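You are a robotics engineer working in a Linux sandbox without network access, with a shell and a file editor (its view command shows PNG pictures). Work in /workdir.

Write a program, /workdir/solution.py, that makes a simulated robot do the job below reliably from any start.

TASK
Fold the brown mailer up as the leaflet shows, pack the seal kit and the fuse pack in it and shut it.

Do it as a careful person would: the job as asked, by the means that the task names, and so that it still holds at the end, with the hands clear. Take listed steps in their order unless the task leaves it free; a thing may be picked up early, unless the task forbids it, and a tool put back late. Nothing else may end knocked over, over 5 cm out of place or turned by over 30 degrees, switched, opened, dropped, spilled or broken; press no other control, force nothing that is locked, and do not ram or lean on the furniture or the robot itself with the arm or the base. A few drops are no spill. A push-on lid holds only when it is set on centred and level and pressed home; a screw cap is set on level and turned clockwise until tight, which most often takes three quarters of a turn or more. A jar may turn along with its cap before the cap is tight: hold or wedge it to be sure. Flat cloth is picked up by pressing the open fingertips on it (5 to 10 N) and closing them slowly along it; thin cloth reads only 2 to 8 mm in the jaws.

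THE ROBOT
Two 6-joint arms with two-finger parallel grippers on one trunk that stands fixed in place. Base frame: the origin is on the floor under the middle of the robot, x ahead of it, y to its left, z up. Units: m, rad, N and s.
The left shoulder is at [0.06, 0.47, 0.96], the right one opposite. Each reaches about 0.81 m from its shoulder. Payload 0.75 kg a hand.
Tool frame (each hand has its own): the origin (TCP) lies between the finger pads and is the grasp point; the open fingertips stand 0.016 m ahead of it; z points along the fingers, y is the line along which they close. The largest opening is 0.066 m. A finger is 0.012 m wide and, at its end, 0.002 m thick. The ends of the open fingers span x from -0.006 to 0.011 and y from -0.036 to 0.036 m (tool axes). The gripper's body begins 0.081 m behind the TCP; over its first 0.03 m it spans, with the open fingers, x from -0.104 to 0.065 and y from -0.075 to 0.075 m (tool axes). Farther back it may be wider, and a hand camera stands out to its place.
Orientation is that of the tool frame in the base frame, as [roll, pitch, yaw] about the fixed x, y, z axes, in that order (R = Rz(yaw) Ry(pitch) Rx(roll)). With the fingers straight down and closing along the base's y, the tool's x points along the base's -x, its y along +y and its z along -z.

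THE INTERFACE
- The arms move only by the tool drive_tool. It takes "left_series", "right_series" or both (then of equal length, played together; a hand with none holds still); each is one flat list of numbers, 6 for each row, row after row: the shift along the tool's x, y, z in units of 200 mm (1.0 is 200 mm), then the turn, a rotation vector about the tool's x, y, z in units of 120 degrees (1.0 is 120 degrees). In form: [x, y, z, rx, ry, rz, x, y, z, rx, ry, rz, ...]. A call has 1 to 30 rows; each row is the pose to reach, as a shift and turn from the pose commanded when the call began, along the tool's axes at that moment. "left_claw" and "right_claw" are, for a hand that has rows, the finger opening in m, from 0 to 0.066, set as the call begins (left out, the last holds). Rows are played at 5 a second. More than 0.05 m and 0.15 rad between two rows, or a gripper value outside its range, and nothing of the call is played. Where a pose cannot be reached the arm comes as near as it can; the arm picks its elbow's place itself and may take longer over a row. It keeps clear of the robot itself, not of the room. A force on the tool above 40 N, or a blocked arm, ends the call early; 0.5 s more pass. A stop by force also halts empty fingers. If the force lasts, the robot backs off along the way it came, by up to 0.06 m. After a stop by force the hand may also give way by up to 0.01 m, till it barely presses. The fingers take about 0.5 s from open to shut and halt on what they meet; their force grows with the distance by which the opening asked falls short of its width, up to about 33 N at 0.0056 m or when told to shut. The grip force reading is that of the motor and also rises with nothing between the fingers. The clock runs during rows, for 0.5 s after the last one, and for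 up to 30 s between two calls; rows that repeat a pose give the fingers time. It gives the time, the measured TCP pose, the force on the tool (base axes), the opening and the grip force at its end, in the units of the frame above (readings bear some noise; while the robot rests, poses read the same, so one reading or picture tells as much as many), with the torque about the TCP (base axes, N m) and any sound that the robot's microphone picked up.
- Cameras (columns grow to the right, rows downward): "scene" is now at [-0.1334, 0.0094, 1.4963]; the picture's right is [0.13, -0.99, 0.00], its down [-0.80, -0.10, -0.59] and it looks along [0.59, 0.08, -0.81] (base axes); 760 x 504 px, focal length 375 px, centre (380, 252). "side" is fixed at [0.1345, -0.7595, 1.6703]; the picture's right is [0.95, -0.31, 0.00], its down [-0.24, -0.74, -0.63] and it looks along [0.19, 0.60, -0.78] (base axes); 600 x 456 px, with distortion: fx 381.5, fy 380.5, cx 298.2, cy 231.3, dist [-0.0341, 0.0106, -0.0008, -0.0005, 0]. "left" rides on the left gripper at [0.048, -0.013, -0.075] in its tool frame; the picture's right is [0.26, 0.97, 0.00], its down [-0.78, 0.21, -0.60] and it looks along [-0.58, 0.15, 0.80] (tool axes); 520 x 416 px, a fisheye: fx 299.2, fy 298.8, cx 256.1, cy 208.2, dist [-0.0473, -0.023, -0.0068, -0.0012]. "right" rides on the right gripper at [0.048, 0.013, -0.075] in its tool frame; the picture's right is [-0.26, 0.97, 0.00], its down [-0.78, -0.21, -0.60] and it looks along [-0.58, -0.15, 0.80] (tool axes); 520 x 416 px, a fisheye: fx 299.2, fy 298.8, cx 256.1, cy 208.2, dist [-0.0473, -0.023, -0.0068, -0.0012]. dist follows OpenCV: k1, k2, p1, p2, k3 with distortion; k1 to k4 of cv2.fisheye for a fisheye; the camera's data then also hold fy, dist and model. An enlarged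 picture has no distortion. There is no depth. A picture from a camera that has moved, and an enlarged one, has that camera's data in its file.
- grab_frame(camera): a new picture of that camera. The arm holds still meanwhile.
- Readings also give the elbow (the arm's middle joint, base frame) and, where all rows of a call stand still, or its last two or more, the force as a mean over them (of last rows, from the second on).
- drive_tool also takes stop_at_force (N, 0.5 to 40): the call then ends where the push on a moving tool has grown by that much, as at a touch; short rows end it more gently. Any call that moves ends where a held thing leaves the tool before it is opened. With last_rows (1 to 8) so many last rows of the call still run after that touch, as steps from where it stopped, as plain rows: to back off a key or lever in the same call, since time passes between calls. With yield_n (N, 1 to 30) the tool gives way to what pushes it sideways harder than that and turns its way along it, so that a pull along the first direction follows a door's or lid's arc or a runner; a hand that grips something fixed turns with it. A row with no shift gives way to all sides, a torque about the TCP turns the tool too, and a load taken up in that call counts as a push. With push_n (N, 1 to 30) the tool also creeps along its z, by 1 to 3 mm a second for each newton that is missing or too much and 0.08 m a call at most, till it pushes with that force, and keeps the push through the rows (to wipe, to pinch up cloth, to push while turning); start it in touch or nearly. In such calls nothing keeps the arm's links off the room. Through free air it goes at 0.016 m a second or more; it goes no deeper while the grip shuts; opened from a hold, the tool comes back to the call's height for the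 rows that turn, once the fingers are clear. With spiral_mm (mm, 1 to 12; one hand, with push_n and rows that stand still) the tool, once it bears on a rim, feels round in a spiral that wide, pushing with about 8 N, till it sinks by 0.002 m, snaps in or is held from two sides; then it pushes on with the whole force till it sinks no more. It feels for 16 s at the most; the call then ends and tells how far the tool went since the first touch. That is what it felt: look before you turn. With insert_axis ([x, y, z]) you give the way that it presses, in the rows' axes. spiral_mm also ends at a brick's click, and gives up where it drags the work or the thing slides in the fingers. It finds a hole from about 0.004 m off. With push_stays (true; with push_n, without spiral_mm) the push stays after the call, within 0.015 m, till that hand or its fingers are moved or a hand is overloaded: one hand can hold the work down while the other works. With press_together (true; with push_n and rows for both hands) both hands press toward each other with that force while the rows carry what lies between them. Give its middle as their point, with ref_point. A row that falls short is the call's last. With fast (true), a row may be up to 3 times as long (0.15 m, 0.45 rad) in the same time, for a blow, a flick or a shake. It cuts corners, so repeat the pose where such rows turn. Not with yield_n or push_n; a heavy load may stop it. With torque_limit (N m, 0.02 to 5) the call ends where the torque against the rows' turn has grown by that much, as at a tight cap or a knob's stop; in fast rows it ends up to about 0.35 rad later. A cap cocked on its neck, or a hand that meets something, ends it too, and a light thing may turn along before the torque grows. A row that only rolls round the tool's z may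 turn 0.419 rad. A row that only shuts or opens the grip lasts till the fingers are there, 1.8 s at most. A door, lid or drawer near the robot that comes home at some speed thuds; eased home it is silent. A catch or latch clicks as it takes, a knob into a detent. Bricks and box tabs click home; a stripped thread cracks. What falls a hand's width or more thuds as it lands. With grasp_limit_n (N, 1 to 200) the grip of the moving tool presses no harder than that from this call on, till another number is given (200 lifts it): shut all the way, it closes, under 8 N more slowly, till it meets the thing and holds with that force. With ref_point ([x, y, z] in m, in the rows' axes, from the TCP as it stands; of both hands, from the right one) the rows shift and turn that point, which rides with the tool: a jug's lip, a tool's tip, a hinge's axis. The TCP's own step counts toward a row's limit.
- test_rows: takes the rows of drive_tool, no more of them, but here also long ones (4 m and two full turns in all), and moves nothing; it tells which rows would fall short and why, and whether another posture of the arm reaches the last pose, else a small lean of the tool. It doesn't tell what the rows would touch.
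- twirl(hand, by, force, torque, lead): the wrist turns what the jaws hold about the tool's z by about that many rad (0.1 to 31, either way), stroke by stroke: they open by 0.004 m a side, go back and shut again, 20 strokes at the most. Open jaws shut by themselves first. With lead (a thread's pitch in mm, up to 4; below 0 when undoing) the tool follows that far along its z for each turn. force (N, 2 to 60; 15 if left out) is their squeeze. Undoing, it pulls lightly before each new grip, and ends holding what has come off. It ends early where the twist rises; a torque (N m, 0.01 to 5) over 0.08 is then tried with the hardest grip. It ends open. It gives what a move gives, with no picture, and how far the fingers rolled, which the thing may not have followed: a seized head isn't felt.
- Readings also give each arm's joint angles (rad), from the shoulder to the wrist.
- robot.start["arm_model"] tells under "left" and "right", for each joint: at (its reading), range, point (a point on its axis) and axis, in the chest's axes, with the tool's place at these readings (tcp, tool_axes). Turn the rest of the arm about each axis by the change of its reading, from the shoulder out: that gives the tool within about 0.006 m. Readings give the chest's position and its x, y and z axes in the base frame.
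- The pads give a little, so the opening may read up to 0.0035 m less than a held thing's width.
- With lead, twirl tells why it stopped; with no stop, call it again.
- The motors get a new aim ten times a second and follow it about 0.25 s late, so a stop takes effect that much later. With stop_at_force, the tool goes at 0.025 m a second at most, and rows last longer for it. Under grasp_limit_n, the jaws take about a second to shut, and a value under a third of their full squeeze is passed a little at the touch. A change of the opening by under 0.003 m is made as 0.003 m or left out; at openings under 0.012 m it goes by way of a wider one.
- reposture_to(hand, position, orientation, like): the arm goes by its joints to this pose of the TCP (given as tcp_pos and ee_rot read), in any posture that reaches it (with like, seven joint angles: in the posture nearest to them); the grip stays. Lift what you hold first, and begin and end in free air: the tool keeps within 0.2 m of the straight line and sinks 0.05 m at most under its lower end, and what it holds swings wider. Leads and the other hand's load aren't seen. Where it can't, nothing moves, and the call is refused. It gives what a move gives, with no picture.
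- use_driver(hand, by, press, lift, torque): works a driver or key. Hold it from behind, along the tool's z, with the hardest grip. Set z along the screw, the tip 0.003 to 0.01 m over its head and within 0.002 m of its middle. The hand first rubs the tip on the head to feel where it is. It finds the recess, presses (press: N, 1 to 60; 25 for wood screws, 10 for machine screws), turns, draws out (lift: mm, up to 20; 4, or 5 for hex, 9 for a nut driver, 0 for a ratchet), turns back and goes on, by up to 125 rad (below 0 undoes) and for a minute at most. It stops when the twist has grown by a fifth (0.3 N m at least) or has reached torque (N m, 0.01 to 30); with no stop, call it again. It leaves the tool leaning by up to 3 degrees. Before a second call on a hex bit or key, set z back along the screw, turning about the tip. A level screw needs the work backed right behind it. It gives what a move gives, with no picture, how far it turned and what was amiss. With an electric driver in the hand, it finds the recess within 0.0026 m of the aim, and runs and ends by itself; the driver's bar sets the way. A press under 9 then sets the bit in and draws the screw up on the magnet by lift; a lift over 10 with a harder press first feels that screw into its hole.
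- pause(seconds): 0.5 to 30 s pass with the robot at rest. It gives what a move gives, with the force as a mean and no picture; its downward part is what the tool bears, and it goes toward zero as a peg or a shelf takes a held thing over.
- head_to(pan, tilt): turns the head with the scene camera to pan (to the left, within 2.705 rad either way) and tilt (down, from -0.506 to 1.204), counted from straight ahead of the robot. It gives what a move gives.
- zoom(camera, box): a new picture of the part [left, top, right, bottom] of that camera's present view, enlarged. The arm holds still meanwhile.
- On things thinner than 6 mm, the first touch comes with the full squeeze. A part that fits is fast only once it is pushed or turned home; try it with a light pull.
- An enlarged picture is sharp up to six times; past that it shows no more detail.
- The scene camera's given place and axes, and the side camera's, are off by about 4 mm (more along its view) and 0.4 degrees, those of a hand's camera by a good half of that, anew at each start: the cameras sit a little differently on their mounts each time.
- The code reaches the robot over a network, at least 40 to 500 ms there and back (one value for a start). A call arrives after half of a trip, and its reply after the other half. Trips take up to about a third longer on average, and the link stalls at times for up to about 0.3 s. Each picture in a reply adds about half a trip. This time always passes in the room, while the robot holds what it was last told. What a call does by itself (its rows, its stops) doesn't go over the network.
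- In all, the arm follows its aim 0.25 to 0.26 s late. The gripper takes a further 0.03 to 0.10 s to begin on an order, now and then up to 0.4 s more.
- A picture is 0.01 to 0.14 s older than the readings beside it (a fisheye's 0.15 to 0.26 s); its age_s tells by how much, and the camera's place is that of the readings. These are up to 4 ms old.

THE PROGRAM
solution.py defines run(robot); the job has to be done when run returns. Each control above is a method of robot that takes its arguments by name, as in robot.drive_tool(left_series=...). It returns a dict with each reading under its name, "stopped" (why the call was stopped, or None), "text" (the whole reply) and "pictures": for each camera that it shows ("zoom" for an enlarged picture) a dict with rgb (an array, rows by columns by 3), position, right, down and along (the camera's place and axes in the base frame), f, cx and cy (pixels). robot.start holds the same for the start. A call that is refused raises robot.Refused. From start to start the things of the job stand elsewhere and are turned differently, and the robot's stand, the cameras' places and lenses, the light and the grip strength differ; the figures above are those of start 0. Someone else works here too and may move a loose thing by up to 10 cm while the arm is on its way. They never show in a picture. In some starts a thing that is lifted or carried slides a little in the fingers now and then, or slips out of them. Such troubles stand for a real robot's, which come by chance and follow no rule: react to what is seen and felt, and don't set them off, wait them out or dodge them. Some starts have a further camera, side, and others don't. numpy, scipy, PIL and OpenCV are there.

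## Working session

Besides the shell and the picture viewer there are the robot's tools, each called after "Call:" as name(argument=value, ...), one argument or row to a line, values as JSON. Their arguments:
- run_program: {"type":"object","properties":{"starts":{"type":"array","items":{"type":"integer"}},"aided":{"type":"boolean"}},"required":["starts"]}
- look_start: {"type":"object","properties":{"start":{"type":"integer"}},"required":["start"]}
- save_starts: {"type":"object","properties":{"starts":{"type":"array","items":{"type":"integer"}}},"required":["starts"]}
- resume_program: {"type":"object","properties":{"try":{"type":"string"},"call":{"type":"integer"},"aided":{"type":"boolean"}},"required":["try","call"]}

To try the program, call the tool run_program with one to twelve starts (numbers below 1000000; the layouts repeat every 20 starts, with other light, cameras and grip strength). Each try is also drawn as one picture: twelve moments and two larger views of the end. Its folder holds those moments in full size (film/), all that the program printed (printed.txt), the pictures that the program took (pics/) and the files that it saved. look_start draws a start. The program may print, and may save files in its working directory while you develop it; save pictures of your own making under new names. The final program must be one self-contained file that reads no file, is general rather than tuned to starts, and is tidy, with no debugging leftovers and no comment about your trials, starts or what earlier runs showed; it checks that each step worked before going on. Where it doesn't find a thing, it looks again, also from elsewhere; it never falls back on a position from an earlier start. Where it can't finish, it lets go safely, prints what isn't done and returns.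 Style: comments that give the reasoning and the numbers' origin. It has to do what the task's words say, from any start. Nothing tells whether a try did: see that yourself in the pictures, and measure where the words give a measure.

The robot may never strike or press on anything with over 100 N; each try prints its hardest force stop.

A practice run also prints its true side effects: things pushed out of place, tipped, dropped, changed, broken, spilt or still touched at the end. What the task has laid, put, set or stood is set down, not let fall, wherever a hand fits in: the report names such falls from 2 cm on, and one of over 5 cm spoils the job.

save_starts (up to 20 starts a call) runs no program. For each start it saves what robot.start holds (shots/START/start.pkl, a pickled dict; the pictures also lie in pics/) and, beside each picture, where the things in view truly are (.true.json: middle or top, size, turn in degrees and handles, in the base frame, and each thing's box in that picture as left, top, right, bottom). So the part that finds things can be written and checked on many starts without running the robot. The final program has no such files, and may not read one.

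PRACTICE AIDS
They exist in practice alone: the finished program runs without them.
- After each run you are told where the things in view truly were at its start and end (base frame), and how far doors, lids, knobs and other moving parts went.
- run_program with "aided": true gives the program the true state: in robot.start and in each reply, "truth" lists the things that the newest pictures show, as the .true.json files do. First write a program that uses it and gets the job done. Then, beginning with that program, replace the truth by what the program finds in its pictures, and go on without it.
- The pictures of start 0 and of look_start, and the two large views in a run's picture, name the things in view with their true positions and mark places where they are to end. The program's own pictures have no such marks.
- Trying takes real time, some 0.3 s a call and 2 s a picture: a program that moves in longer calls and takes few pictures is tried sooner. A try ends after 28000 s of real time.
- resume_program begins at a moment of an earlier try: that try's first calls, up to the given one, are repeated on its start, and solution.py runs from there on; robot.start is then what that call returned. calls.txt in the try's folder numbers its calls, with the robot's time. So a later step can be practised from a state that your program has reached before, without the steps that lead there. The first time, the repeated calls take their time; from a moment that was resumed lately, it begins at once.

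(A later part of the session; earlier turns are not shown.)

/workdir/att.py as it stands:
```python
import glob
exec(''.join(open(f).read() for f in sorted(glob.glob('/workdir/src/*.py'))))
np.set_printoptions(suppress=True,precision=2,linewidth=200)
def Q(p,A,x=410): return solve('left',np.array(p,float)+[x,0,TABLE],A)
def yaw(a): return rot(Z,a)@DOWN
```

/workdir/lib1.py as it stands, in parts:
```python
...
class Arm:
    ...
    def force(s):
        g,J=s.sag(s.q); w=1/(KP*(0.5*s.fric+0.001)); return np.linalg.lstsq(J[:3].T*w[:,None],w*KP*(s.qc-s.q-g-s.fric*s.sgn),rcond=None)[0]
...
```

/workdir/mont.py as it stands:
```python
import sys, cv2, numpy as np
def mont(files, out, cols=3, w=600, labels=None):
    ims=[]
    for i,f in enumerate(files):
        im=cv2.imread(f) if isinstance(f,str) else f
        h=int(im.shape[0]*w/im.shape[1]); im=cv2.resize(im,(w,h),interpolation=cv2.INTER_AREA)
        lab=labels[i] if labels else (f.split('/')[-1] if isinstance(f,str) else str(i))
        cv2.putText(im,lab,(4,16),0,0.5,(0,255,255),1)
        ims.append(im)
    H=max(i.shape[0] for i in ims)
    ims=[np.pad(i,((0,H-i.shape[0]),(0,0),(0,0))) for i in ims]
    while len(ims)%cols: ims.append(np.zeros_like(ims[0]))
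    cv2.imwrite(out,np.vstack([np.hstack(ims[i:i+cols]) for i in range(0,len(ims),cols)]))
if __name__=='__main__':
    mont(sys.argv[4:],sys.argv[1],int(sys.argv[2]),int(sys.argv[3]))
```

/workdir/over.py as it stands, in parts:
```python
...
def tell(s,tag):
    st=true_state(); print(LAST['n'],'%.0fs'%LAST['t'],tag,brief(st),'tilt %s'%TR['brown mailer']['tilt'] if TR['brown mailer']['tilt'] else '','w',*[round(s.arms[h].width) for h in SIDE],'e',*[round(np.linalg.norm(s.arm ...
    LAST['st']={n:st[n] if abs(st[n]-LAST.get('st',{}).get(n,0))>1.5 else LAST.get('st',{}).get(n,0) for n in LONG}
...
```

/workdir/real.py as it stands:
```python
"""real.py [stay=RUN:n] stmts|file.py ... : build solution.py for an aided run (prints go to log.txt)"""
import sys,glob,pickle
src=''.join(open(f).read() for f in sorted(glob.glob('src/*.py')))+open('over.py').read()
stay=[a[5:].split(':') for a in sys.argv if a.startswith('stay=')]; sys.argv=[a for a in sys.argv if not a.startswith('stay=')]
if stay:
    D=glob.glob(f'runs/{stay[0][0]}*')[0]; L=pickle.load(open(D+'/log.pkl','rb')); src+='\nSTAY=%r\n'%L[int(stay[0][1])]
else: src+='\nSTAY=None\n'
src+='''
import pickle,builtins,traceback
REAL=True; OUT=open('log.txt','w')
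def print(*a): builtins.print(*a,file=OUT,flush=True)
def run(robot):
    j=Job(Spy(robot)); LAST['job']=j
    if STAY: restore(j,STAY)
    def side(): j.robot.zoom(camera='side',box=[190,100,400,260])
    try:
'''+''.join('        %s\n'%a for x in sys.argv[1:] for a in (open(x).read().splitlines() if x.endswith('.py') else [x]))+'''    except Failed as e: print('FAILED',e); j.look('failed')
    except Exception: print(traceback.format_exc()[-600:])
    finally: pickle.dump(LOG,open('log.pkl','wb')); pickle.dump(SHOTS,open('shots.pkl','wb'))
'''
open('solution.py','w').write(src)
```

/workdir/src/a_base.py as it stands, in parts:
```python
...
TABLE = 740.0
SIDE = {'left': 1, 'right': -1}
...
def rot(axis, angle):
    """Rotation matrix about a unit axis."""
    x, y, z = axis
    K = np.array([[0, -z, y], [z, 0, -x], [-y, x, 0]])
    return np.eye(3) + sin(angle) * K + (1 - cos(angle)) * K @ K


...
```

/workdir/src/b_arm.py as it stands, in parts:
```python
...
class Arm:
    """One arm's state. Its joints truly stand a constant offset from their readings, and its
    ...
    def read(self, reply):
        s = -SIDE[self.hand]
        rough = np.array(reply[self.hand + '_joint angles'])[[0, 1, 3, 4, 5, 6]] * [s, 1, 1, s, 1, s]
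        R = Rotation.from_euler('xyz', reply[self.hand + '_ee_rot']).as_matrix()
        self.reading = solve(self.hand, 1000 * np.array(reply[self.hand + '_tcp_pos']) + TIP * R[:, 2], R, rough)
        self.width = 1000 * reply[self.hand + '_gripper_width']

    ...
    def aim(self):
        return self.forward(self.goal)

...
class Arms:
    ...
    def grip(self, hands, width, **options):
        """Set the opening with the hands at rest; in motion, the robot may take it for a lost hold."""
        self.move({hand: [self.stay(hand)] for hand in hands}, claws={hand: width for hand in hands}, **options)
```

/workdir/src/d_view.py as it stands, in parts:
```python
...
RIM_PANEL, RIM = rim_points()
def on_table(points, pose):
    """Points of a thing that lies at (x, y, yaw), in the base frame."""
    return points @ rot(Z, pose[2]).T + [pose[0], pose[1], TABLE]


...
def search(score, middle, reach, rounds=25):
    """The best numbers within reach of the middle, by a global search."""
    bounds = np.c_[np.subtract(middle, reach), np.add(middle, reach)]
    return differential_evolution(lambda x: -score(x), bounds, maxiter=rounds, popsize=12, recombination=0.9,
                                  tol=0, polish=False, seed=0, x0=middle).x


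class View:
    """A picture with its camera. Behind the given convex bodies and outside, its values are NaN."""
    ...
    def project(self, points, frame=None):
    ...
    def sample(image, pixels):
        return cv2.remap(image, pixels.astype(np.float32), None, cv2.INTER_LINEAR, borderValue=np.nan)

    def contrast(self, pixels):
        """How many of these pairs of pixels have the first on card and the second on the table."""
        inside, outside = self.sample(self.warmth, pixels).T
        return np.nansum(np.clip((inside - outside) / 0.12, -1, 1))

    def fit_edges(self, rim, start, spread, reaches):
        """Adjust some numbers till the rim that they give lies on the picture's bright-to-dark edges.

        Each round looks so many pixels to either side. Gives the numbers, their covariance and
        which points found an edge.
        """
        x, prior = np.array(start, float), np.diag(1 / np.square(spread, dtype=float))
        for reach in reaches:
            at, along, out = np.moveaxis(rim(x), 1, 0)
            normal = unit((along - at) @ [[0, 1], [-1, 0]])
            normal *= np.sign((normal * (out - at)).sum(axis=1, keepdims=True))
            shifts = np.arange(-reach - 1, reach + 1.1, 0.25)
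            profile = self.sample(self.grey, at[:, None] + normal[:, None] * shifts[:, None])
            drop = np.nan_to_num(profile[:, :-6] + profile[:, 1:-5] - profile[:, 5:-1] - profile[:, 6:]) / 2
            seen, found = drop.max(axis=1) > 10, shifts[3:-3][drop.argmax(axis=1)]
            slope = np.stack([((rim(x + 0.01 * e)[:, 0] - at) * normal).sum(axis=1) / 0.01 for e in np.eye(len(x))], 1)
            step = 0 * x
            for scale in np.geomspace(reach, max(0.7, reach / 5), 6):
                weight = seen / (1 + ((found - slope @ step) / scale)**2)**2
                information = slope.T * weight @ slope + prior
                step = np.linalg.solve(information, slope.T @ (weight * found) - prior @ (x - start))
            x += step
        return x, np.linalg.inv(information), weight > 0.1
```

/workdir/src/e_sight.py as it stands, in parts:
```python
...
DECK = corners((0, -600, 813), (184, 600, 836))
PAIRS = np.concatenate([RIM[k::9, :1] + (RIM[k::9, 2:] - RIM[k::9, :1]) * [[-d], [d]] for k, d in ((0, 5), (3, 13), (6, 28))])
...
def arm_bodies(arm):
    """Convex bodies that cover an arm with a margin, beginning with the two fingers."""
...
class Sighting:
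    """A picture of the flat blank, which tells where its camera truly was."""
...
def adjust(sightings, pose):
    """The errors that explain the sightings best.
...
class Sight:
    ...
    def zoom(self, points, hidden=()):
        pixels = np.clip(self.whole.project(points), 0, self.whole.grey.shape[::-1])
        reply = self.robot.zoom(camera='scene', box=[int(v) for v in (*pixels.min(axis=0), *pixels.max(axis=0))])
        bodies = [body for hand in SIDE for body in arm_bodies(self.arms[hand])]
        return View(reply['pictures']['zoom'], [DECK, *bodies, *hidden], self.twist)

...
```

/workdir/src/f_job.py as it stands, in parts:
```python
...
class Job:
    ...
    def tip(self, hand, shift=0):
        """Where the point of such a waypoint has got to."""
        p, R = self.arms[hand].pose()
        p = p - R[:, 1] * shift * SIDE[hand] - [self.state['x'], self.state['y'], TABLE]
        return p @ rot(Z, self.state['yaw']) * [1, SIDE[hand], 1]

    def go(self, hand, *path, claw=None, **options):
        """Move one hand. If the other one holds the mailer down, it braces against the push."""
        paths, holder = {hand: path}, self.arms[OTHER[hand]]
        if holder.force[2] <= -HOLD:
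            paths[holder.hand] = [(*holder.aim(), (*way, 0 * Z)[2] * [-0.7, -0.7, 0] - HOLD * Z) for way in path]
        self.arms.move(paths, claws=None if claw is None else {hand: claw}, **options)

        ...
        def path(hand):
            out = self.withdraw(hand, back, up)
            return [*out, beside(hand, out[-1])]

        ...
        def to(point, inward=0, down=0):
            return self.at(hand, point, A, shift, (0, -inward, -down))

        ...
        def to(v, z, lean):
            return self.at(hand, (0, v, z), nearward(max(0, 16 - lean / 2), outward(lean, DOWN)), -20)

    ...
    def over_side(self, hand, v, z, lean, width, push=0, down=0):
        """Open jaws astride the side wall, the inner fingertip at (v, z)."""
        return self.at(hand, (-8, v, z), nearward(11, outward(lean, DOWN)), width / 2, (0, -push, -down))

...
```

```bash
cd /workdir; cat > tmp/recal.py <<'E'
import sys,pickle,json,glob,time; sys.path.insert(0,'/workdir')
from att import *
from PIL import Image
def pic(f):
    d=json.load(open(f[:-4]+'.json')); d['rgb']=np.array(Image.open(f).convert('RGB')); return d
def load(D):
    L=pickle.load(open(D+'/log.pkl','rb')); calls=[l.split()[-1] for l in open(D+'/calls.txt')]
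    shots=[i+1 for i,c in enumerate(calls) if c in('grab_frame','zoom')]; F=sorted(f for f in glob.glob(D+'/pics/*.png') if '/000_' not in f)
    out=[]
    for n,f in zip(shots,F):
        A=None
        if n-1 in L:
            A={}
            for h,d in pickle.loads(L[n-1])[1].items(): a=Arm.__new__(Arm); a.__dict__.update(d); A[h]=a
        out.append((f,pic(f),A))
    return out
def sightings(D):
    O=load(D)[1:16]; f,p,A=O[0]
    view=View(p,[DECK]+[b for h in SIDE for b in arm_bodies(A[h])])
    rough = search(lambda pose: view.contrast(view.project(on_table(PAIRS, pose))), (330, 0, 0), (180, 280, 55), 50)
    pose, _, found = view.fit_edges(lambda pose: view.project(on_table(RIM, pose)), rough, (10, 10, 3), (8, 4, 3))
    S=[Sighting(view)]
    for f,p,A in O[1:]:
        h=f.split('_')[-1][:-4]; S.append(Sighting(View(p,arm_bodies(A[h])[:2]),h,A[h].reading))
    for s,o in zip(S,O): s.rgb=o[1]['rgb']
    return S,pose
if __name__=='__main__':
    S,pose=sightings(sys.argv[1]); print(pose, json.load(open(glob.glob(sys.argv[1]+'/pics/009*.json')[0])).keys())
    try: print(adjust(S,pose))
    except Failed as e: print(e)
    print([int(s.found) for s in S])
    from mont import mont
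    ims=[]
    for s in S[1:]:
        im=s.rgb[:,:,::-1].copy(); fr=(on_table(s.seen[0],pose),rot(Z,pose[2])@s.seen[1])
        for p in s.view.project(on_table(RIM[:,0],pose),fr): cv2.circle(im,tuple(int(v) for v in p.round()),1,(0,255,0),-1)
        ims.append(im)
    mont(ims,'tmp/a.png',5,380)
E
time python tmp/recal.py runs/056_start3
```

```text
[363.15 123.7   29.27] dict_keys(['position', 'right', 'down', 'along', 'f', 'cx', 'cy', 'fy', 'dist', 'model', 'age_s'])
the cameras do not agree on where the blank lies
[441, 230, 282, 165, 271, 291, 267, 120, 8, 31, 43, 72, 66, 433, 320]
real	0m13.605s
user	0m13.336s
sys	0m0.212s
```

View /workdir/tmp/a.png

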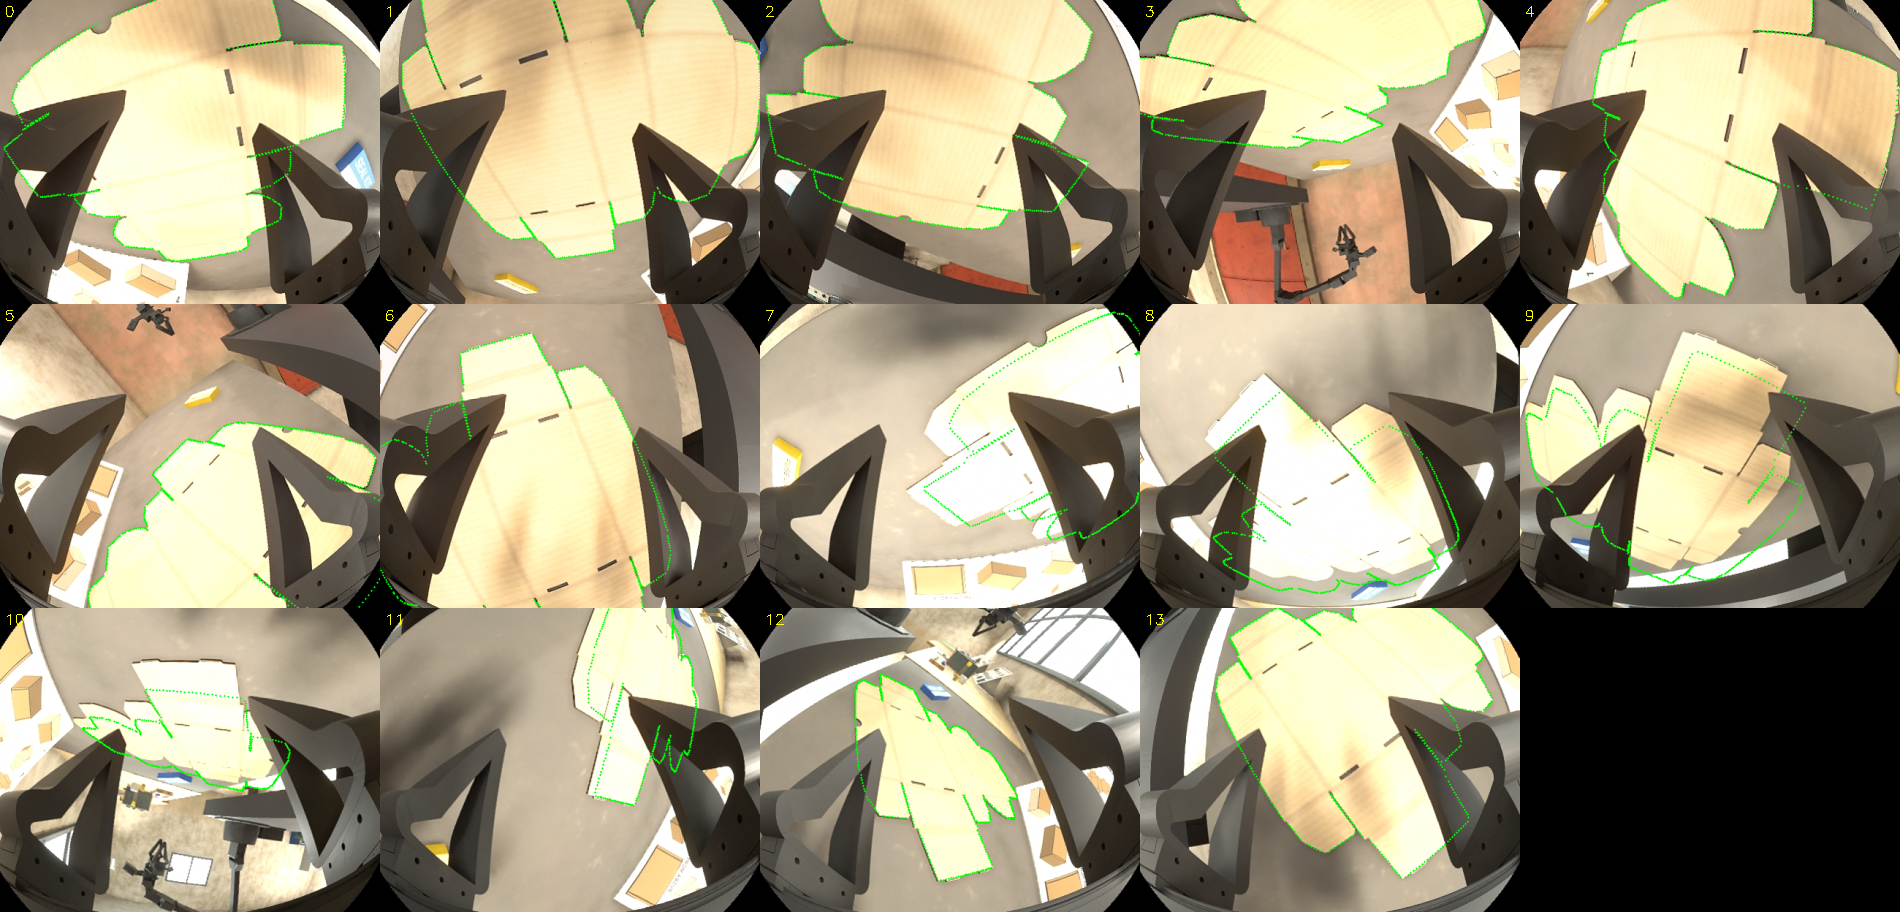

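```bash
cd /workdir; cp -r src bak/src_056; python - <<'E'
import re
s=open('src/d_view.py').read()
old=s[s.index('    def contrast'):s.index('    def fit_edges')]
new='''    def contrast(self, pixels):
        """How many of these pairs of pixels have the first on card and the second on the table.

        Card is warmer and brighter; where it is overexposed, it is only brighter.
        """
        warmer = self.sample(self.warmth, pixels) @ [1, -1] / 0.12
        brighter = np.log(self.sample(self.grey, pixels) + 10) @ [1, -1] / 0.25
        return np.nansum(np.clip([warmer, brighter], -1, 1)) / 2

'''
open('src/d_view.py','w').write(s.replace(old,new))
E
for s in 3 8 4 18; do python tmp/recal.py runs/056_start$s 2>&1 | cut -c1-600; done; cat tmp/cal.py | head -30
```

```text
[363.14 123.68  29.28] dict_keys(['position', 'right', 'down', 'along', 'f', 'cx', 'cy', 'fy', 'dist', 'model', 'age_s'])
(array([363.61, 124.69,  29.5 ]), {None: (array([-0.9 , -3.38,  3.68, -0.17, -0.04, -0.21]), None, None), 'left': [array([-1.75, -0.08, -0.41, -0.07, -0.02,  0.01]), array([-0.  ,  0.  ,  0.  ,  0.01,  0.01,  0.02]), array([-0.04, -1.14,  0.1 ])], 'right': [array([ 0.85,  2.57, -4.14,  0.02,  0.07,  0.  ]), array([ 0.01, -0.  ,  0.  , -0.03, -0.02, -0.07]), array([-3.48,  0.22, -0.89])]})
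[443, 230, 282, 165, 270, 291, 267, 121, 228, 233, 327, 320, 201, 433, 321]
[245.88 -36.53  23.94] dict_keys(['position', 'right', 'down', 'along', 'f', 'cx', 'cy', 'fy', 'dist', 'model', 'age_s'])
(array([250.23, -30.2 ,  23.41]), {None: (array([-3.01, -1.96,  3.3 ,  0.11, -0.11,  0.49]), None, None), 'left': [array([-2.51,  1.15, -2.25, -0.08, -0.15, -0.07]), array([-0.01, -0.  ,  0.  ,  0.01, -0.04,  0.02]), array([-6.96, -1.55,  0.35])], 'right': [array([-0.98,  2.44, -1.45, -0.09, -0.07, -0.07]), array([-0.01, -0.  ,  0.01,  0.02,  0.03, -0.04]), array([ 2.63, -1.38,  0.15])]})
[330, 159, 254, 147, 235, 234, 283, 265, 219, 240, 207, 238, 217, 241, 253]
[325.     8.47  25.51] dict_keys(['position', 'right', 'down', 'along', 'f', 'cx', 'cy', 'fy', 'dist', 'model', 'age_s'])
(array([325.83,  11.11,  26.12]), {None: (array([ 0.03,  1.36,  2.51,  0.13, -0.22, -0.46]), None, None), 'left': [array([-0.32,  1.61,  5.07, -0.11,  0.09,  0.04]), array([ 0.01, -0.  ,  0.  , -0.02,  0.04, -0.05]), array([ 3.79,  1.16, -0.88])], 'right': [array([-0.39,  0.99, -0.06,  0.  ,  0.16,  0.08]), array([-0.  ,  0.  , -0.  ,  0.01, -0.  , -0.07]), array([-2.94, -1.18,  0.21])]})
[388, 191, 300, 172, 281, 264, 375, 284, 201, 244, 334, 288, 227, 376, 343]
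[329.7  138.54  -8.39] dict_keys(['position', 'right', 'down', 'along', 'f', 'cx', 'cy', 'fy', 'dist', 'model', 'age_s'])
(array([328.28, 144.1 ,  -8.57]), {None: (array([ 0.25, -5.18,  4.27, -0.45, -0.38,  0.22]), None, None), 'left': [array([-1.39, -0.62, -1.12, -0.03,  0.12,  0.09]), array([ 0.02, -0.  ,  0.  , -0.06, -0.02, -0.01]), array([-1.61,  2.54,  0.7 ])], 'right': [array([ 0.12, -0.31, -0.33,  0.22, -0.05, -0.06]), array([-0.01, -0.01,  0.  ,  0.06, -0.04, -0.04]), array([-2.67, -2.36, -0.55])]})
[428, 265, 226, 274, 250, 253, 347, 188, 200, 268, 239, 257, 182, 386, 347]
import sys,pickle,time; sys.path.insert(0,'/workdir')
import att
from att import *
np.set_printoptions(precision=1); K=[]
def ls(*a,**k): K.append(least_squares(*a,**k)); return K[-1]
att.least_squares=ls
for st in (3,8,18):
    D=pickle.load(open(f'/workdir/runs/055_start{st}/cal.pkl','rb')); t=time.time()
    v=View(D['blank']); v.hide([DECK]); pose,n=find_blank(v)
    S=[Sighting(v)]+[Sighting(View(p),h,q) for h,q,p in D['tour']]
    p,e=adjust(S,pose); r=K[-1].fun; x=K[-1].x; print(st,pose,n,'->',p,D['truth']['brown mailer']['centre'],'%.1fs'%(time.time()-t),K[-2].nfev,K[-1].nfev); print('  scene',e[None][0].round(2),*[(e[h][1]*1000,e[h][2]) for h in SIDE])
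    print('  found',[int(s.found) for s in S],'chi',abs(r[:90].reshape(-1,6)).max(1),'all %.2f'%np.sqrt((r[:90]**2).mean()))
J=K[-1].jac; C=np.linalg.inv(J.T@J)
for p,A in(((400,150,0),DOWN),((480,150,0),TURNED),((400,200,0),outward(48,DOWN)),((410,-40,0),outward(25,ASKEW)),((380,70,140),nearward(140,outward(110,ACROSS))),((400,400,0),ACROSS)):
    q=Q(p,A,0); f=lambda x:(chain('left',q+x[15:21])[0]+x[21:24]-on_table(0*Z,x[:3]))@rot(Z,x[2]); G=np.array([(f(x+e*1e-5)-f(x))/1e-5 for e in np.eye(39)]).T; print(p,np.sqrt(np.diag(G@C@G.T)))
```

```bash
cd /workdir; cat > tmp/sh.py <<'E'
import sys,pickle; sys.path.insert(0,'/workdir')
from mont import mont
S=pickle.load(open(sys.argv[1]+'/shots.pkl','rb')); print([(i,s['tag']) for i,s in enumerate(S)])
I=[int(a) for a in sys.argv[4:]] or range(len(S))
mont([S[i]['pic']['rgb'][:,:,::-1].copy() for i in I],'tmp/a.png',int(sys.argv[2]),int(sys.argv[3]),['%d %s'%(i,S[i]['tag']) for i in I])
E
python tmp/sh.py runs/056_start4 4 480 6 7 8 9 10 11 12 13 14 15 16 19 22 23 24
```

```text
[(0, 'cal'), (1, 'wide seal kit'), (2, 'near seal kit'), (3, 'wide fuse pack'), (4, 'near fuse pack'), (5, 'clear'), (6, 'slid'), (7, 'up'), (8, 'back'), (9, 'up'), (10, 'front'), (11, 'ears'), (12, 'free'), (13, 'locked'), (14, 'ears'), (15, 'free'), (16, 'locked'), (17, 'wide seal kit'), (18, 'near seal kit'), (19, 'packed'), (20, 'wide fuse pack'), (21, 'near fuse pack'), (22, 'packed'), (23, 'out'), (24, 'failed')]
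```

View /workdir/tmp/a.png

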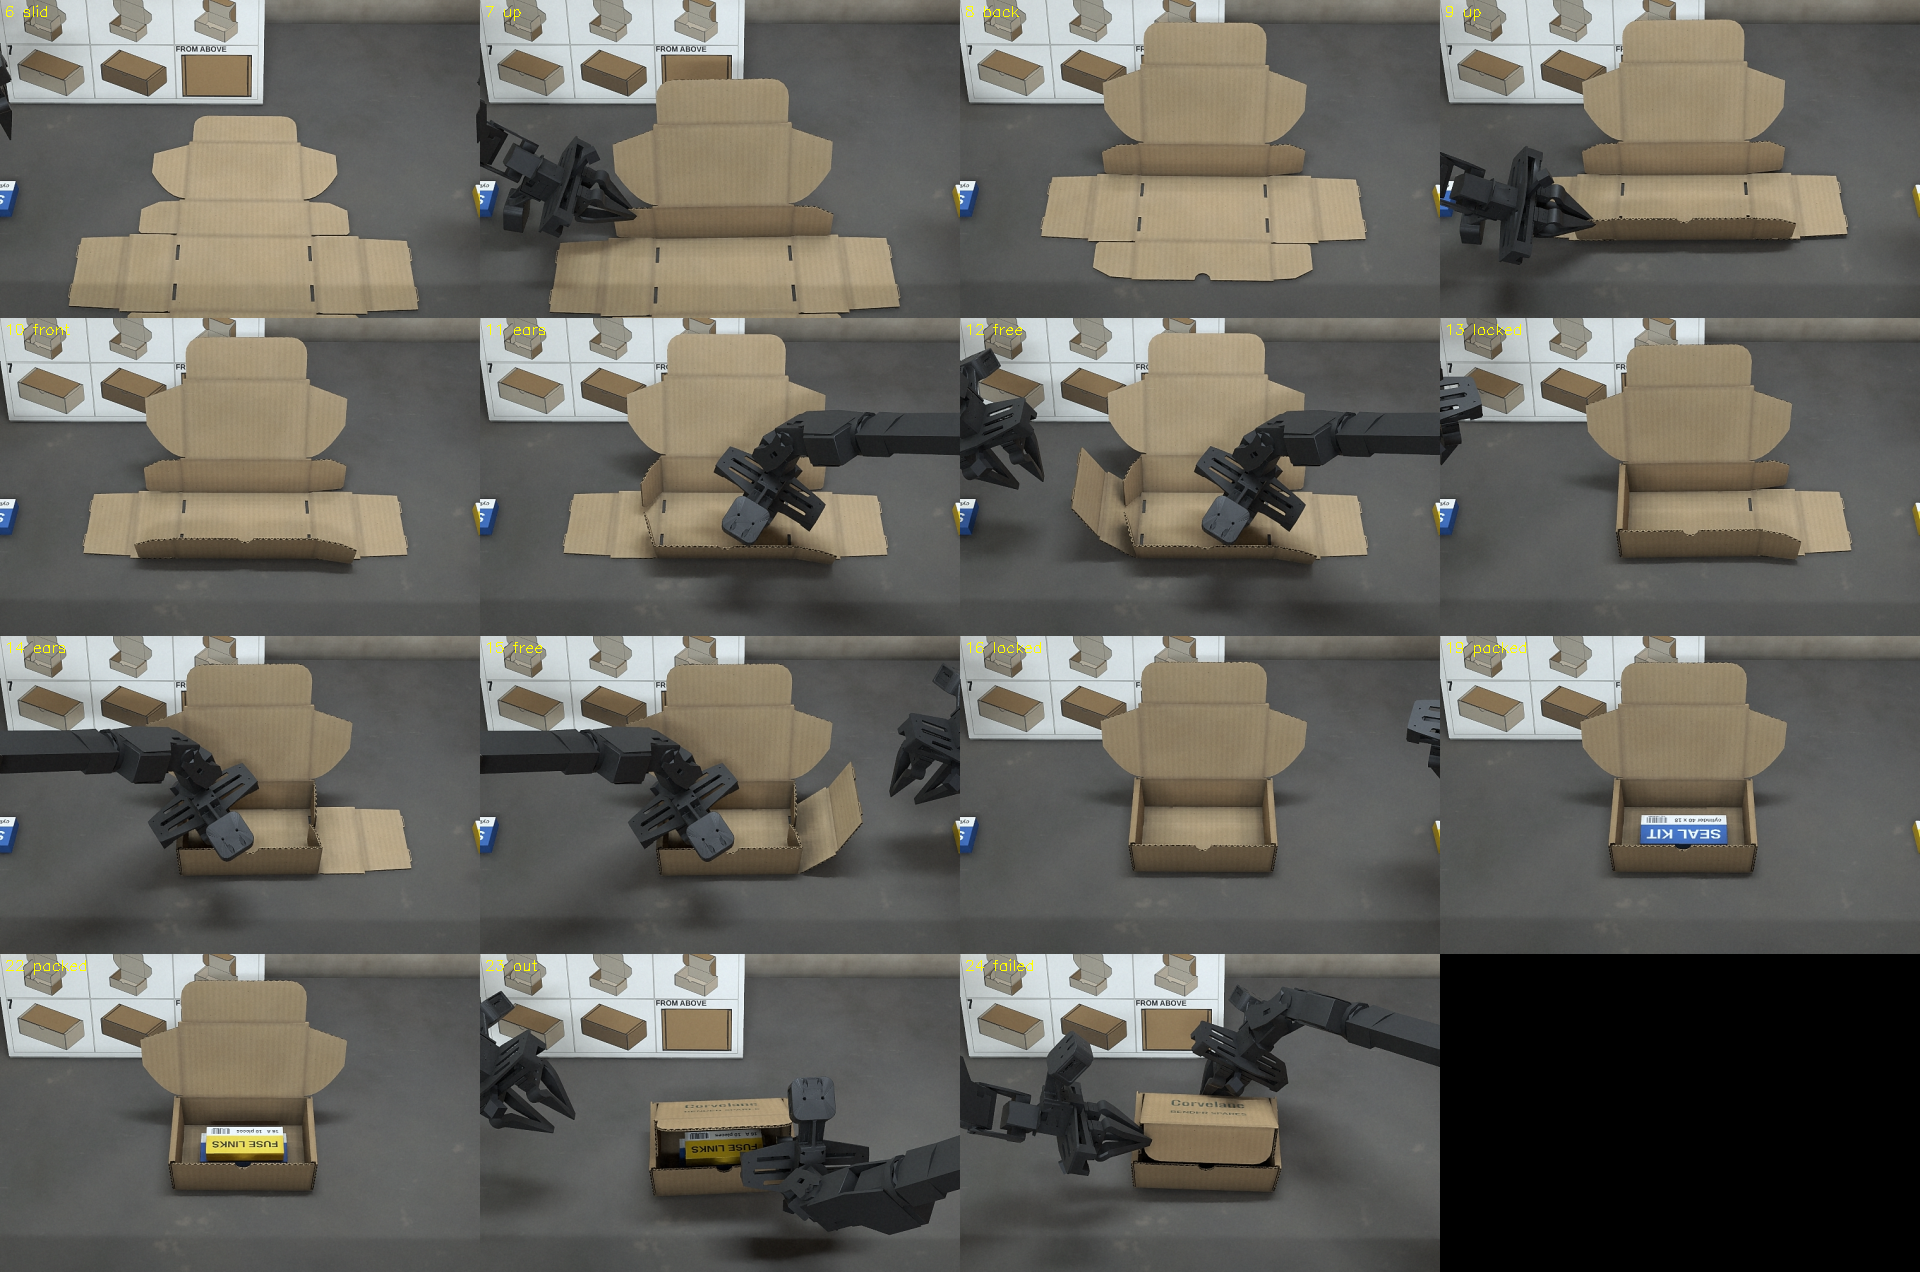

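```bash
cd /workdir; cat > tmp/poses.py <<'E'
import sys,pickle; sys.path.insert(0,'/workdir')
from att import *
L=pickle.load(open(sys.argv[1]+'/log.pkl','rb')); h=sys.argv[2]; sh=float(sys.argv[3])
for n in range(int(sys.argv[4]),int(sys.argv[5])+1):
    _,A,S,J,F,T=pickle.loads(L[n]); a=Arm.__new__(Arm); a.__dict__.update(A[h]); st=J['state']
    f=lambda pr:(((pr[0]-pr[1][:,1]*sh*a.width/2*SIDE[h])-[st['x'],st['y'],TABLE])@rot(Z,st['yaw'])).round(1)
    print(n,f(a.pose()),f(a.aim()),'w %.1f'%a.width,a.force.round(),[T.get(h+' '+k,{}).get('now') for k in('outer wall','wall top','inner wall')],T['brown mailer']['centre'],T['brown mailer']['tilt'])
E
python tmp/poses.py runs/056_start18 left -1 114 116; python tmp/poses.py runs/056_start4 left -1 115 117;  python tmp/poses.py runs/056_start8 left -1 114 116; echo; python tmp/poses.py runs/056_start18 left -1 73 76; python tmp/poses.py runs/056_start18 right -1 73 76; echo; python tmp/poses.py runs/056_start8 left 1 172 184;  python tmp/poses.py runs/056_start4 left 1 173 185; python tmp/poses.py runs/056_start4 right 1 216 224
```

```text
114 [-76.8 163.4  34.4] [-94.  168.7  -5.6] w 65.9 [0. 0. 0.] [0.0, 0.0, 0.0] [0.408, -0.001, 0.741] 0
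115 [-93.6 161.5   3.1] [-104.   113.5   16.8] w 39.8 [0. 0. 0.] [0.0, 0.0, 0.0] [0.408, -0.001, 0.741] 0
116 [-90.  157.9   3. ] [-90.  157.9   3. ] w 39.4 [0. 0. 0.] [0.0, 0.0, 0.0] [0.408, -0.001, 0.741] 0
115 [-79.8 162.3  32.6] [-94.  168.5  -5.5] w 65.5 [0. 0. 0.] [0.1, -0.1, -0.0] [0.413, 0.0, 0.741] 0
116 [-95.3 160.7   3.3] [-104.   113.5   16.8] w 39.7 [0. 0. 0.] [0.1, -0.1, -0.0] [0.413, 0.0, 0.741] 0
117 [-102.1  115.5   15.5] [-105.2  122.2    7.1] w 39.9 [0. 0. 0.] [0.1, -0.1, -0.0] [0.413, 0.0, 0.741] 0
114 [-78.1 163.2  32.6] [-94.  168.7  -5.7] w 66.0 [0. 0. 0.] [0.4, -0.0, 0.0] [0.412, 0.001, 0.741] 0
115 [-93.1 161.4   2.7] [-104.   113.5   16.8] w 39.9 [0. 0. 0.] [0.4, -0.0, 0.0] [0.412, 0.001, 0.741] 0
116 [-102.5  114.9   16.2] [-105.2  122.2    7. ] w 40.1 [0. 0. 0.] [0.4, -0.0, 0.0] [0.412, 0.001, 0.741] 0

73 [ 76.7 158.6   4.7] [ 78.  149.9   0. ] w 65.8 [-1. -7. -1.] [-0.0, 0.0, 0.0] [0.326, 0.144, 0.741] 0
74 [ 78.3 156.    1.2] [46.4 12.5  7. ] w 65.9 [ 0. -7.  0.] [0.0, -0.0, -0.0] [0.327, 0.149, 0.742] 0
75 [41.7 -4.9 11.1] [44.5 24.8 50. ] w 65.8 [0. 0. 0.] [-0.0, 0.0, -0.0] [0.318, 0.105, 0.742] 0
76 [44.  25.4 50.2] [  8.4 209.8 160.4] w 65.8 [0. 0. 0.] [0.0, 0.0, -0.0] [0.318, 0.106, 0.741] 0
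73 [  75.6 -156.4    9.1] [  78. -150.    0.] w 65.9 [ 1.  7. -1.] [-0.0, 0.0, 0.0] [0.326, 0.144, 0.741] 0
74 [  75.5 -143.7    1.4] [  90.9 -283.1    7. ] w 65.9 [0. 7. 0.] [0.0, 0.0, -0.0] [0.327, 0.149, 0.742] 0
75 [  81.1 -265.4   10.7] [  92.8 -295.5   50. ] w 65.9 [0. 0. 0.] [0.0, -0.0, -0.0] [0.318, 0.105, 0.742] 0
76 [  93.3 -296.5   50. ] [ 112.7 -482.9  160.4] w 65.9 [0. 0. 0.] [0.0, -0.0, -0.0] [0.318, 0.106, 0.741] 0

172 [-6.  56.7 65.1] [-8. 55. 29.] w 50.0 [ 0.  0. -2.] [89.9, 45.6, 56.4] [0.415, -0.001, 0.742] 0
173 [-9.5 55.1 28.6] [-8.  55.1 29. ] w 49.8 [ 0.  0. -2.] [90.3, 65.2, 74.8] [0.415, -0.001, 0.742] 0
174 [-9.8 55.5 28.2] [-8.  55.1 29. ] w 49.8 [ 0.  0. -2.] [89.3, 66.0, 74.8] [0.415, 0.0, 0.742] 0
175 [-9.8 55.5 28.1] [-8.  55.1 29. ] w 49.8 [ 0.  0. -2.] [87.2, 65.8, 74.6] [0.415, 0.0, 0.741] 0
176 [-9.9 55.6 28.1] [-8.  55.1 29. ] w 49.8 [ 0.  0. -2.] [87.0, 65.9, 74.6] [0.415, 0.0, 0.741] 0
177 [-9.6 65.2 28.5] [-8.  68.8 20. ] w 32.5 [ 0.  0. -1.] [90.4, 69.3, 83.2] [0.417, -0.004, 0.741] 0
178 [-8.3 67.2 21.8] [-8. 69. 20.] w 32.1 [ 0.  0. -1.] [88.7, 73.8, 84.6] [0.417, -0.005, 0.741] 0
179 [-7.1 81.  21.1] [-8.3 79.8 21.7] w 10.2 [ 0.  0. -1.] [90.4, 68.2, 111.8] [0.419, -0.01, 0.742] 0
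180 [-7.1 80.7 20.7] [-7.1 80.7 16.7] w 11.1 [  0.   0. -12.] [90.4, 68.3, 111.6] [0.419, -0.01, 0.742] 0
181 [-9.9 82.1  8.4] [-7.1 80.4 16.7] w 11.7 [0. 0. 0.] [90.4, 69.5, 110.5] [0.418, -0.009, 0.741] 0
182 [-10.3  83.    9.1] [-7.1 80.3 16.6] w 11.9 [0. 0. 0.] [90.4, 69.6, 110.4] [0.418, -0.008, 0.742] 0
183 [-9.3 69.3  6.8] [-24.6 305.  161.9] w 39.9 [0. 0. 0.] [87.9, 58.8, 95.3] [0.415, 0.003, 0.742] 0
184 [-23.3 303.2 165.3] [-24.6 305.1 161.9] w 39.8 [0. 0. 0.] [51.4, 39.7, 63.9] [0.34, 0.205, 0.795] 61
173 [-6.3 56.2 64.8] [-8.  55.1 29. ] w 49.8 [ 0.  0. -2.] [89.9, 47.8, 52.4] [0.415, -0.004, 0.742] 0
174 [-9.6 54.9 28.7] [-8.  55.1 29. ] w 49.8 [ 0.  0. -2.] [89.4, 84.5, 54.1] [0.415, -0.004, 0.742] 0
175 [-9.9 55.3 28.3] [-8.  55.1 29. ] w 49.8 [ 0.  0. -2.] [88.9, 85.7, 53.8] [0.415, -0.003, 0.743] 1
176 [-9.9 55.2 28.2] [-8.  55.1 29. ] w 49.8 [ 0.  0. -2.] [87.5, 85.2, 52.7] [0.415, -0.003, 0.741] 0
177 [-10.   55.2  28.2] [-8.  55.1 29. ] w 49.8 [ 0.  0. -2.] [87.5, 85.3, 52.7] [0.415, -0.003, 0.741] 0
178 [-9.7 65.1 29.5] [-8.  68.9 20. ] w 32.3 [ 0.  0. -1.] [90.3, 93.4, 55.9] [0.416, -0.007, 0.741] 0
179 [-9.4 67.2 21.5] [-8. 69. 20.] w 31.9 [ 0.  0. -1.] [89.6, 98.4, 57.7] [0.416, -0.007, 0.741] 0
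180 [-6.  82.3 22.6] [-8.3 79.8 21.7] w 10.1 [ 0.  0. -1.] [90.4, 69.4, 110.6] [0.42, -0.011, 0.742] 0
181 [-6.2 82.  21.3] [-6.3 82.  17.3] w 10.9 [  0.   0. -12.] [90.4, 77.4, 102.9] [0.42, -0.011, 0.742] 0
182 [-8.9 83.6 10.8] [-6.3 81.8 17.3] w 11.3 [0. 0. 0.] [90.4, 80.3, 100.0] [0.419, -0.01, 0.741] 0
183 [-9.1 84.3 10.7] [-6.3 81.7 17.3] w 11.5 [0. 0. 0.] [90.4, 80.3, 100.0] [0.419, -0.009, 0.742] 0
184 [-8.3 72.1  8.7] [-22.6 303.9 162. ] w 39.5 [0. 0. 0.] [89.6, 80.2, 99.1] [0.419, -0.009, 0.741] 0
185 [-21.2 305.  163.5] [-22.6 303.9 162. ] w 39.5 [0. 0. 0.] [89.6, 80.2, 99.1] [0.419, -0.009, 0.741] 0
216 [ -9.  -55.5  28.5] [ -8. -55.  29.] w 50.0 [ 0.  0. -2.] [89.7, 92.2, 45.6] [0.419, -0.009, 0.741] 0
217 [ -8.8 -64.1  29.8] [ -8.  -68.8  20. ] w 32.5 [ 0.  0. -1.] [90.4, 98.9, 50.8] [0.421, -0.004, 0.741] 0
218 [ -9.8 -66.3  22.5] [ -8. -69.  20.] w 31.9 [ 0.  0. -1.] [90.3, 99.1, 57.5] [0.421, -0.004, 0.741] 0
219 [ -6.4 -80.8  24.2] [ -8.3 -79.9  21.7] w 9.9 [ 0.  0. -1.] [90.4, 68.7, 111.3] [0.424, 0.002, 0.742] 0
220 [ -6.7 -80.5  24. ] [ -6.8 -80.5  19.9] w 10.7 [  0.   0. -12.] [90.4, 70.8, 109.3] [0.424, 0.002, 0.741] 0
221 [ -7.9 -81.3  13.6] [ -6.8 -80.   19.8] w 11.8 [0. 0. 0.] [90.4, 79.7, 100.6] [0.424, 0.0, 0.741] 0
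222 [ -7.7 -81.5  14.3] [ -6.8 -80.1  19.9] w 11.5 [0. 0. 0.] [90.4, 79.7, 100.6] [0.424, 0.0, 0.742] 0
223 [ -7.  -68.8  12.7] [ -34.5 -293.6  162. ] w 39.7 [0. 0. 0.] [89.7, 79.7, 99.5] [0.424, 0.0, 0.741] 0
224 [ -33.8 -295.   164.2] [ -34.5 -293.6  162. ] w 39.7 [0. 0. 0.] [89.7, 79.7, 99.5] [0.424, 0.0, 0.741] 0
```

```bash
cd /workdir; cat > tmp/x.py <<'E'
h='left'; to=lambda *w:j.over_side(h,*w)
def T(t): j.tell(t+' '+str(j.tip(h,j.arms[h].width/2).round(1)))
j.arms.grip([h],26); T('26')
j.go(h,to(74,54,-9,26),speed=40); T('up')
j.go(h,to(74,40,-9,26,0,4),speed=30); T('40')
j.go(h,to(74,22,-9,26,0,1),speed=30); T('22')
j.arms.grip([h],0); T('pinch')
j.go(h,to(74,25,-9,26,0,0),speed=30); T('lift')
j.arms.grip([h],0,grasp_limit_n=3); T('loose')
j.go(h,to(74,20,-9,26,0,4),speed=30); T('drag')
E
python real.py stay=056_start8:176 tmp/x.py
```

```text
(no output)
```

Call:
resume_program(
  try="056_start8",
  call=176,
  aided=true,
)

```text
start 8: the program ran to its end; ended at 419 s after 10 calls; force stops 0; side effects: spares mailer left side is still touched; spares mailer left inner is still touched; picture: runs/057_start8/film.png
truly, at the start (base frame, m): brown mailer middle [0.254, -0.029, 0.741], turned -66.0 degrees; seal kit middle [0.517, 0.317, 0.749], turned 60.0 degrees; brown mailer inside top [0.257, -0.027, 0.743], turned -66.0 degrees; fuse pack middle [0.529, -0.331, 0.749], turned 45.0 degrees; brown mailer left back ear middle [0.287, 0.118, 0.741], turned to 0.0 degrees (shut 90.0, open 0.0); brown mailer left lid wing middle [0.374, 0.145, 0.741], turned to 0.0 degrees (shut 90.0, open 0.0); brown mailer back wall middle [0.337, 0.008, 0.741], turned to -0.0 degrees (shut 90.0, open 0.0); brown mailer lid middle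 [0.418, 0.043, 0.741], turned to -0.0 degrees (shut 90.0, open 0.0); brown mailer right wall top middle [0.32, -0.18, 0.741], turned to 0.0 degrees (shut 90.0, open 0.0); brown mailer right outer wall middle [0.306, -0.148, 0.741], turned to -0.0 degrees (shut 90.0, open 0.0); brown mailer left outer wall middle [0.201, 0.09, 0.741], turned to -0.0 degrees (shut 90.0, open 0.0); brown mailer right inner wall middle [0.333, -0.211, 0.741], turned to 0.0 degrees (shut 90.0, open 0.0); brown mailer left wall top middle [0.187, 0.122, 0.741], turned to 0.0 degrees (shut 90.0, open 0.0); brown mailer right back ear middle [0.384, -0.104, 0.741], turned to 0.0 degrees (shut 90.0, open 0.0); brown mailer right front ear middle [0.221, -0.176, 0.741], turned to -0.0 degrees (shut 90.0, open 0.0); brown mailer tuck flap middle [0.496, 0.077, 0.741], turned to -0.0 degrees (shut 90.0, open 0.0)
truly, at the end (base frame, m): brown mailer middle [0.418, -0.008, 0.741], turned -89.0 degrees; seal kit middle [0.421, 0.399, 0.749], turned 91.0 degrees; brown mailer inside top [0.422, -0.008, 0.743], turned -89.0 degrees; fuse pack middle [0.424, -0.393, 0.749], turned 90.0 degrees; brown mailer left inner wall middle [0.416, 0.084, 0.776], turned to 114.9 degrees (shut 90.0, open 0.0); brown mailer left outer wall middle [0.416, 0.09, 0.773], turned to 90.4 degrees (shut 90.0, open 0.0); brown mailer left wall top middle [0.416, 0.087, 0.806], turned to 64.9 degrees (shut 90.0, open 0.0); brown mailer left back ear middle [0.451, 0.088, 0.774], turned to 90.0 degrees (shut 90.0, open 0.0); brown mailer front wall middle [0.359, -0.009, 0.773], turned to 89.3 degrees (shut 90.0, open 0.0); brown mailer back wall middle [0.48, -0.007, 0.773], turned to 85.6 degrees (shut 90.0, open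 0.0); brown mailer left lid wing middle [0.504, 0.104, 0.857], turned to 0.0 degrees (shut 90.0, open 0.0); brown mailer lid middle [0.506, -0.006, 0.856], turned to -20.5 degrees (shut 90.0, open 0.0); brown mailer right inner wall middle [0.423, -0.207, 0.744], turned to 0.7 degrees (shut 90.0, open 0.0); brown mailer right front ear middle [0.358, -0.13, 0.772], turned to -8.7 degrees (shut 90.0, open 0.0); brown mailer tuck flap middle [0.542, -0.005, 0.934], turned to -0.0 degrees (shut 90.0, open 0.0); brown mailer right outer wall middle [0.422, -0.138, 0.742], turned to 0.8 degrees (shut 90.0, open 0.0)
truly, parts that move: brown mailer left back ear turns from 90 (shut) to 0 (open) degrees: 0 at the start, -28.3 to 123.7 on the way, 90 at the end; brown mailer left lid wing turns from 90 (shut) to 0 (open) degrees: 0 at the start, 0 to 0 on the way, 0 at the end; brown mailer back wall turns from 90 (shut) to 0 (open) degrees: -0 at the start, -0 to 146.2 on the way, 85.6 at the end; brown mailer lid turns from 90 (shut) to 0 (open) degrees: -0 at the start, -44.3 to -0 on the way, -20.5 at the end; brown mailer right wall top turns from 90 (shut) to 0 (open) degrees: 0 at the start, -0.1 to 0 on the way, -0 at the end; brown mailer right outer wall turns from 90 (shut) to 0 (open) degrees: -0 at the start, -0 to 2.6 on the way, 0.8 at the end; brown mailer left outer wall turns from 90 (shut) to 0 (open) degrees: -0 at the start, -0 to 98.5 on the way, 90.4 at the end; brown mailer right inner wall turns from 90 (shut) to 0 (open) degrees: 0 at the start, 0 to 0.9 on the way, 0.7 at the end
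```

```bash
cd /workdir; cat > lg.sh <<'E'
#!/bin/bash
# lg.sh [grep pattern]: logs of the newest run
cd /workdir; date; N=$(ls runs | sort -V | tail -1 | cut -d_ -f1)
for D in runs/${N}_*; do echo "== $D"; grep -E "${1:-.}" $D/log.txt | cut -c1-170; done
E
chmod +x lg.sh; ./lg.sh
```

```text
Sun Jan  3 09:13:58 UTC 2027
== runs/057_start8
179 409s 26 [-9.8 68.1 28.8] 417 -7 1.2 | front=90 back=86 lid=-20 lfe=89 lbe=90 lo=90 lt=71 li=89 rfe=-9 rbe=-9  w 26 30 e 3 2
180 411s up [-8.1 73.8 52.6] 417 1 0.6 | lo=88 lt=68 ro=3 tilt 5 w 26 30 e 1 2
181 412s 40 [-9.4 76.9 35.7] 417 1 0.9 | li=91 tilt 2 w 26 30 e 5 2
182 414s 22 [-6.7 75.4 23.1] 418 0 0.9 | lo=90 lt=69 li=93 ro=0  w 26 30 e 2 2
183 415s pinch [-6.1 84.4 22.6] 419 -7 1.2 | lt=67 li=113  w 10 30 e 3 2
184 416s lift [-6.7 83.2 28.6] 419 -7 1.5 | lt=65 li=115 tilt 2 w 9 30 e 3 2
185 418s loose [-6.7 82.8 29.1] 419 -7 1.5 | ro=2 tilt 2 w 10 30 e 3 2
186 419s drag [-6.8 82.7 21.8] 418 -8 1.5 |   w 11 30 e 2 2
```

```bash
cd /workdir; cat > tmp/x.py <<'E'
h='left'; to=lambda *w:j.over_side(h,*w)
def T(t): j.tell(t+' '+str(j.tip(h,j.arms[h].width/2).round(1)))
j.go(h,to(54,56,-9,50),speed=40); T('up')
j.arms.grip([h],24); T('24')
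j.go(h,to(78,50,-9,24,0,2),speed=30); T('50')
j.go(h,to(78,40,-9,24,0,4),speed=30); T('40')
j.go(h,to(78,22,-9,24,0,1),speed=30); T('22')
j.arms.grip([h],0); T('pinch')
j.arms.grip([h],0,grasp_limit_n=3); T('loose')
j.go(h,to(76,19,-9,24,0,6),speed=30); T('drag')
j.arms.grip([h],0,grasp_limit_n=200); T('hard')
j.go(h,to(76,19,-9,24,0,18),speed=30); T('drag')
j.robot.zoom(camera='left',box=[130,60,390,300])
E
python real.py stay=056_start8:176 tmp/x.py
```

```text
(no output)
```

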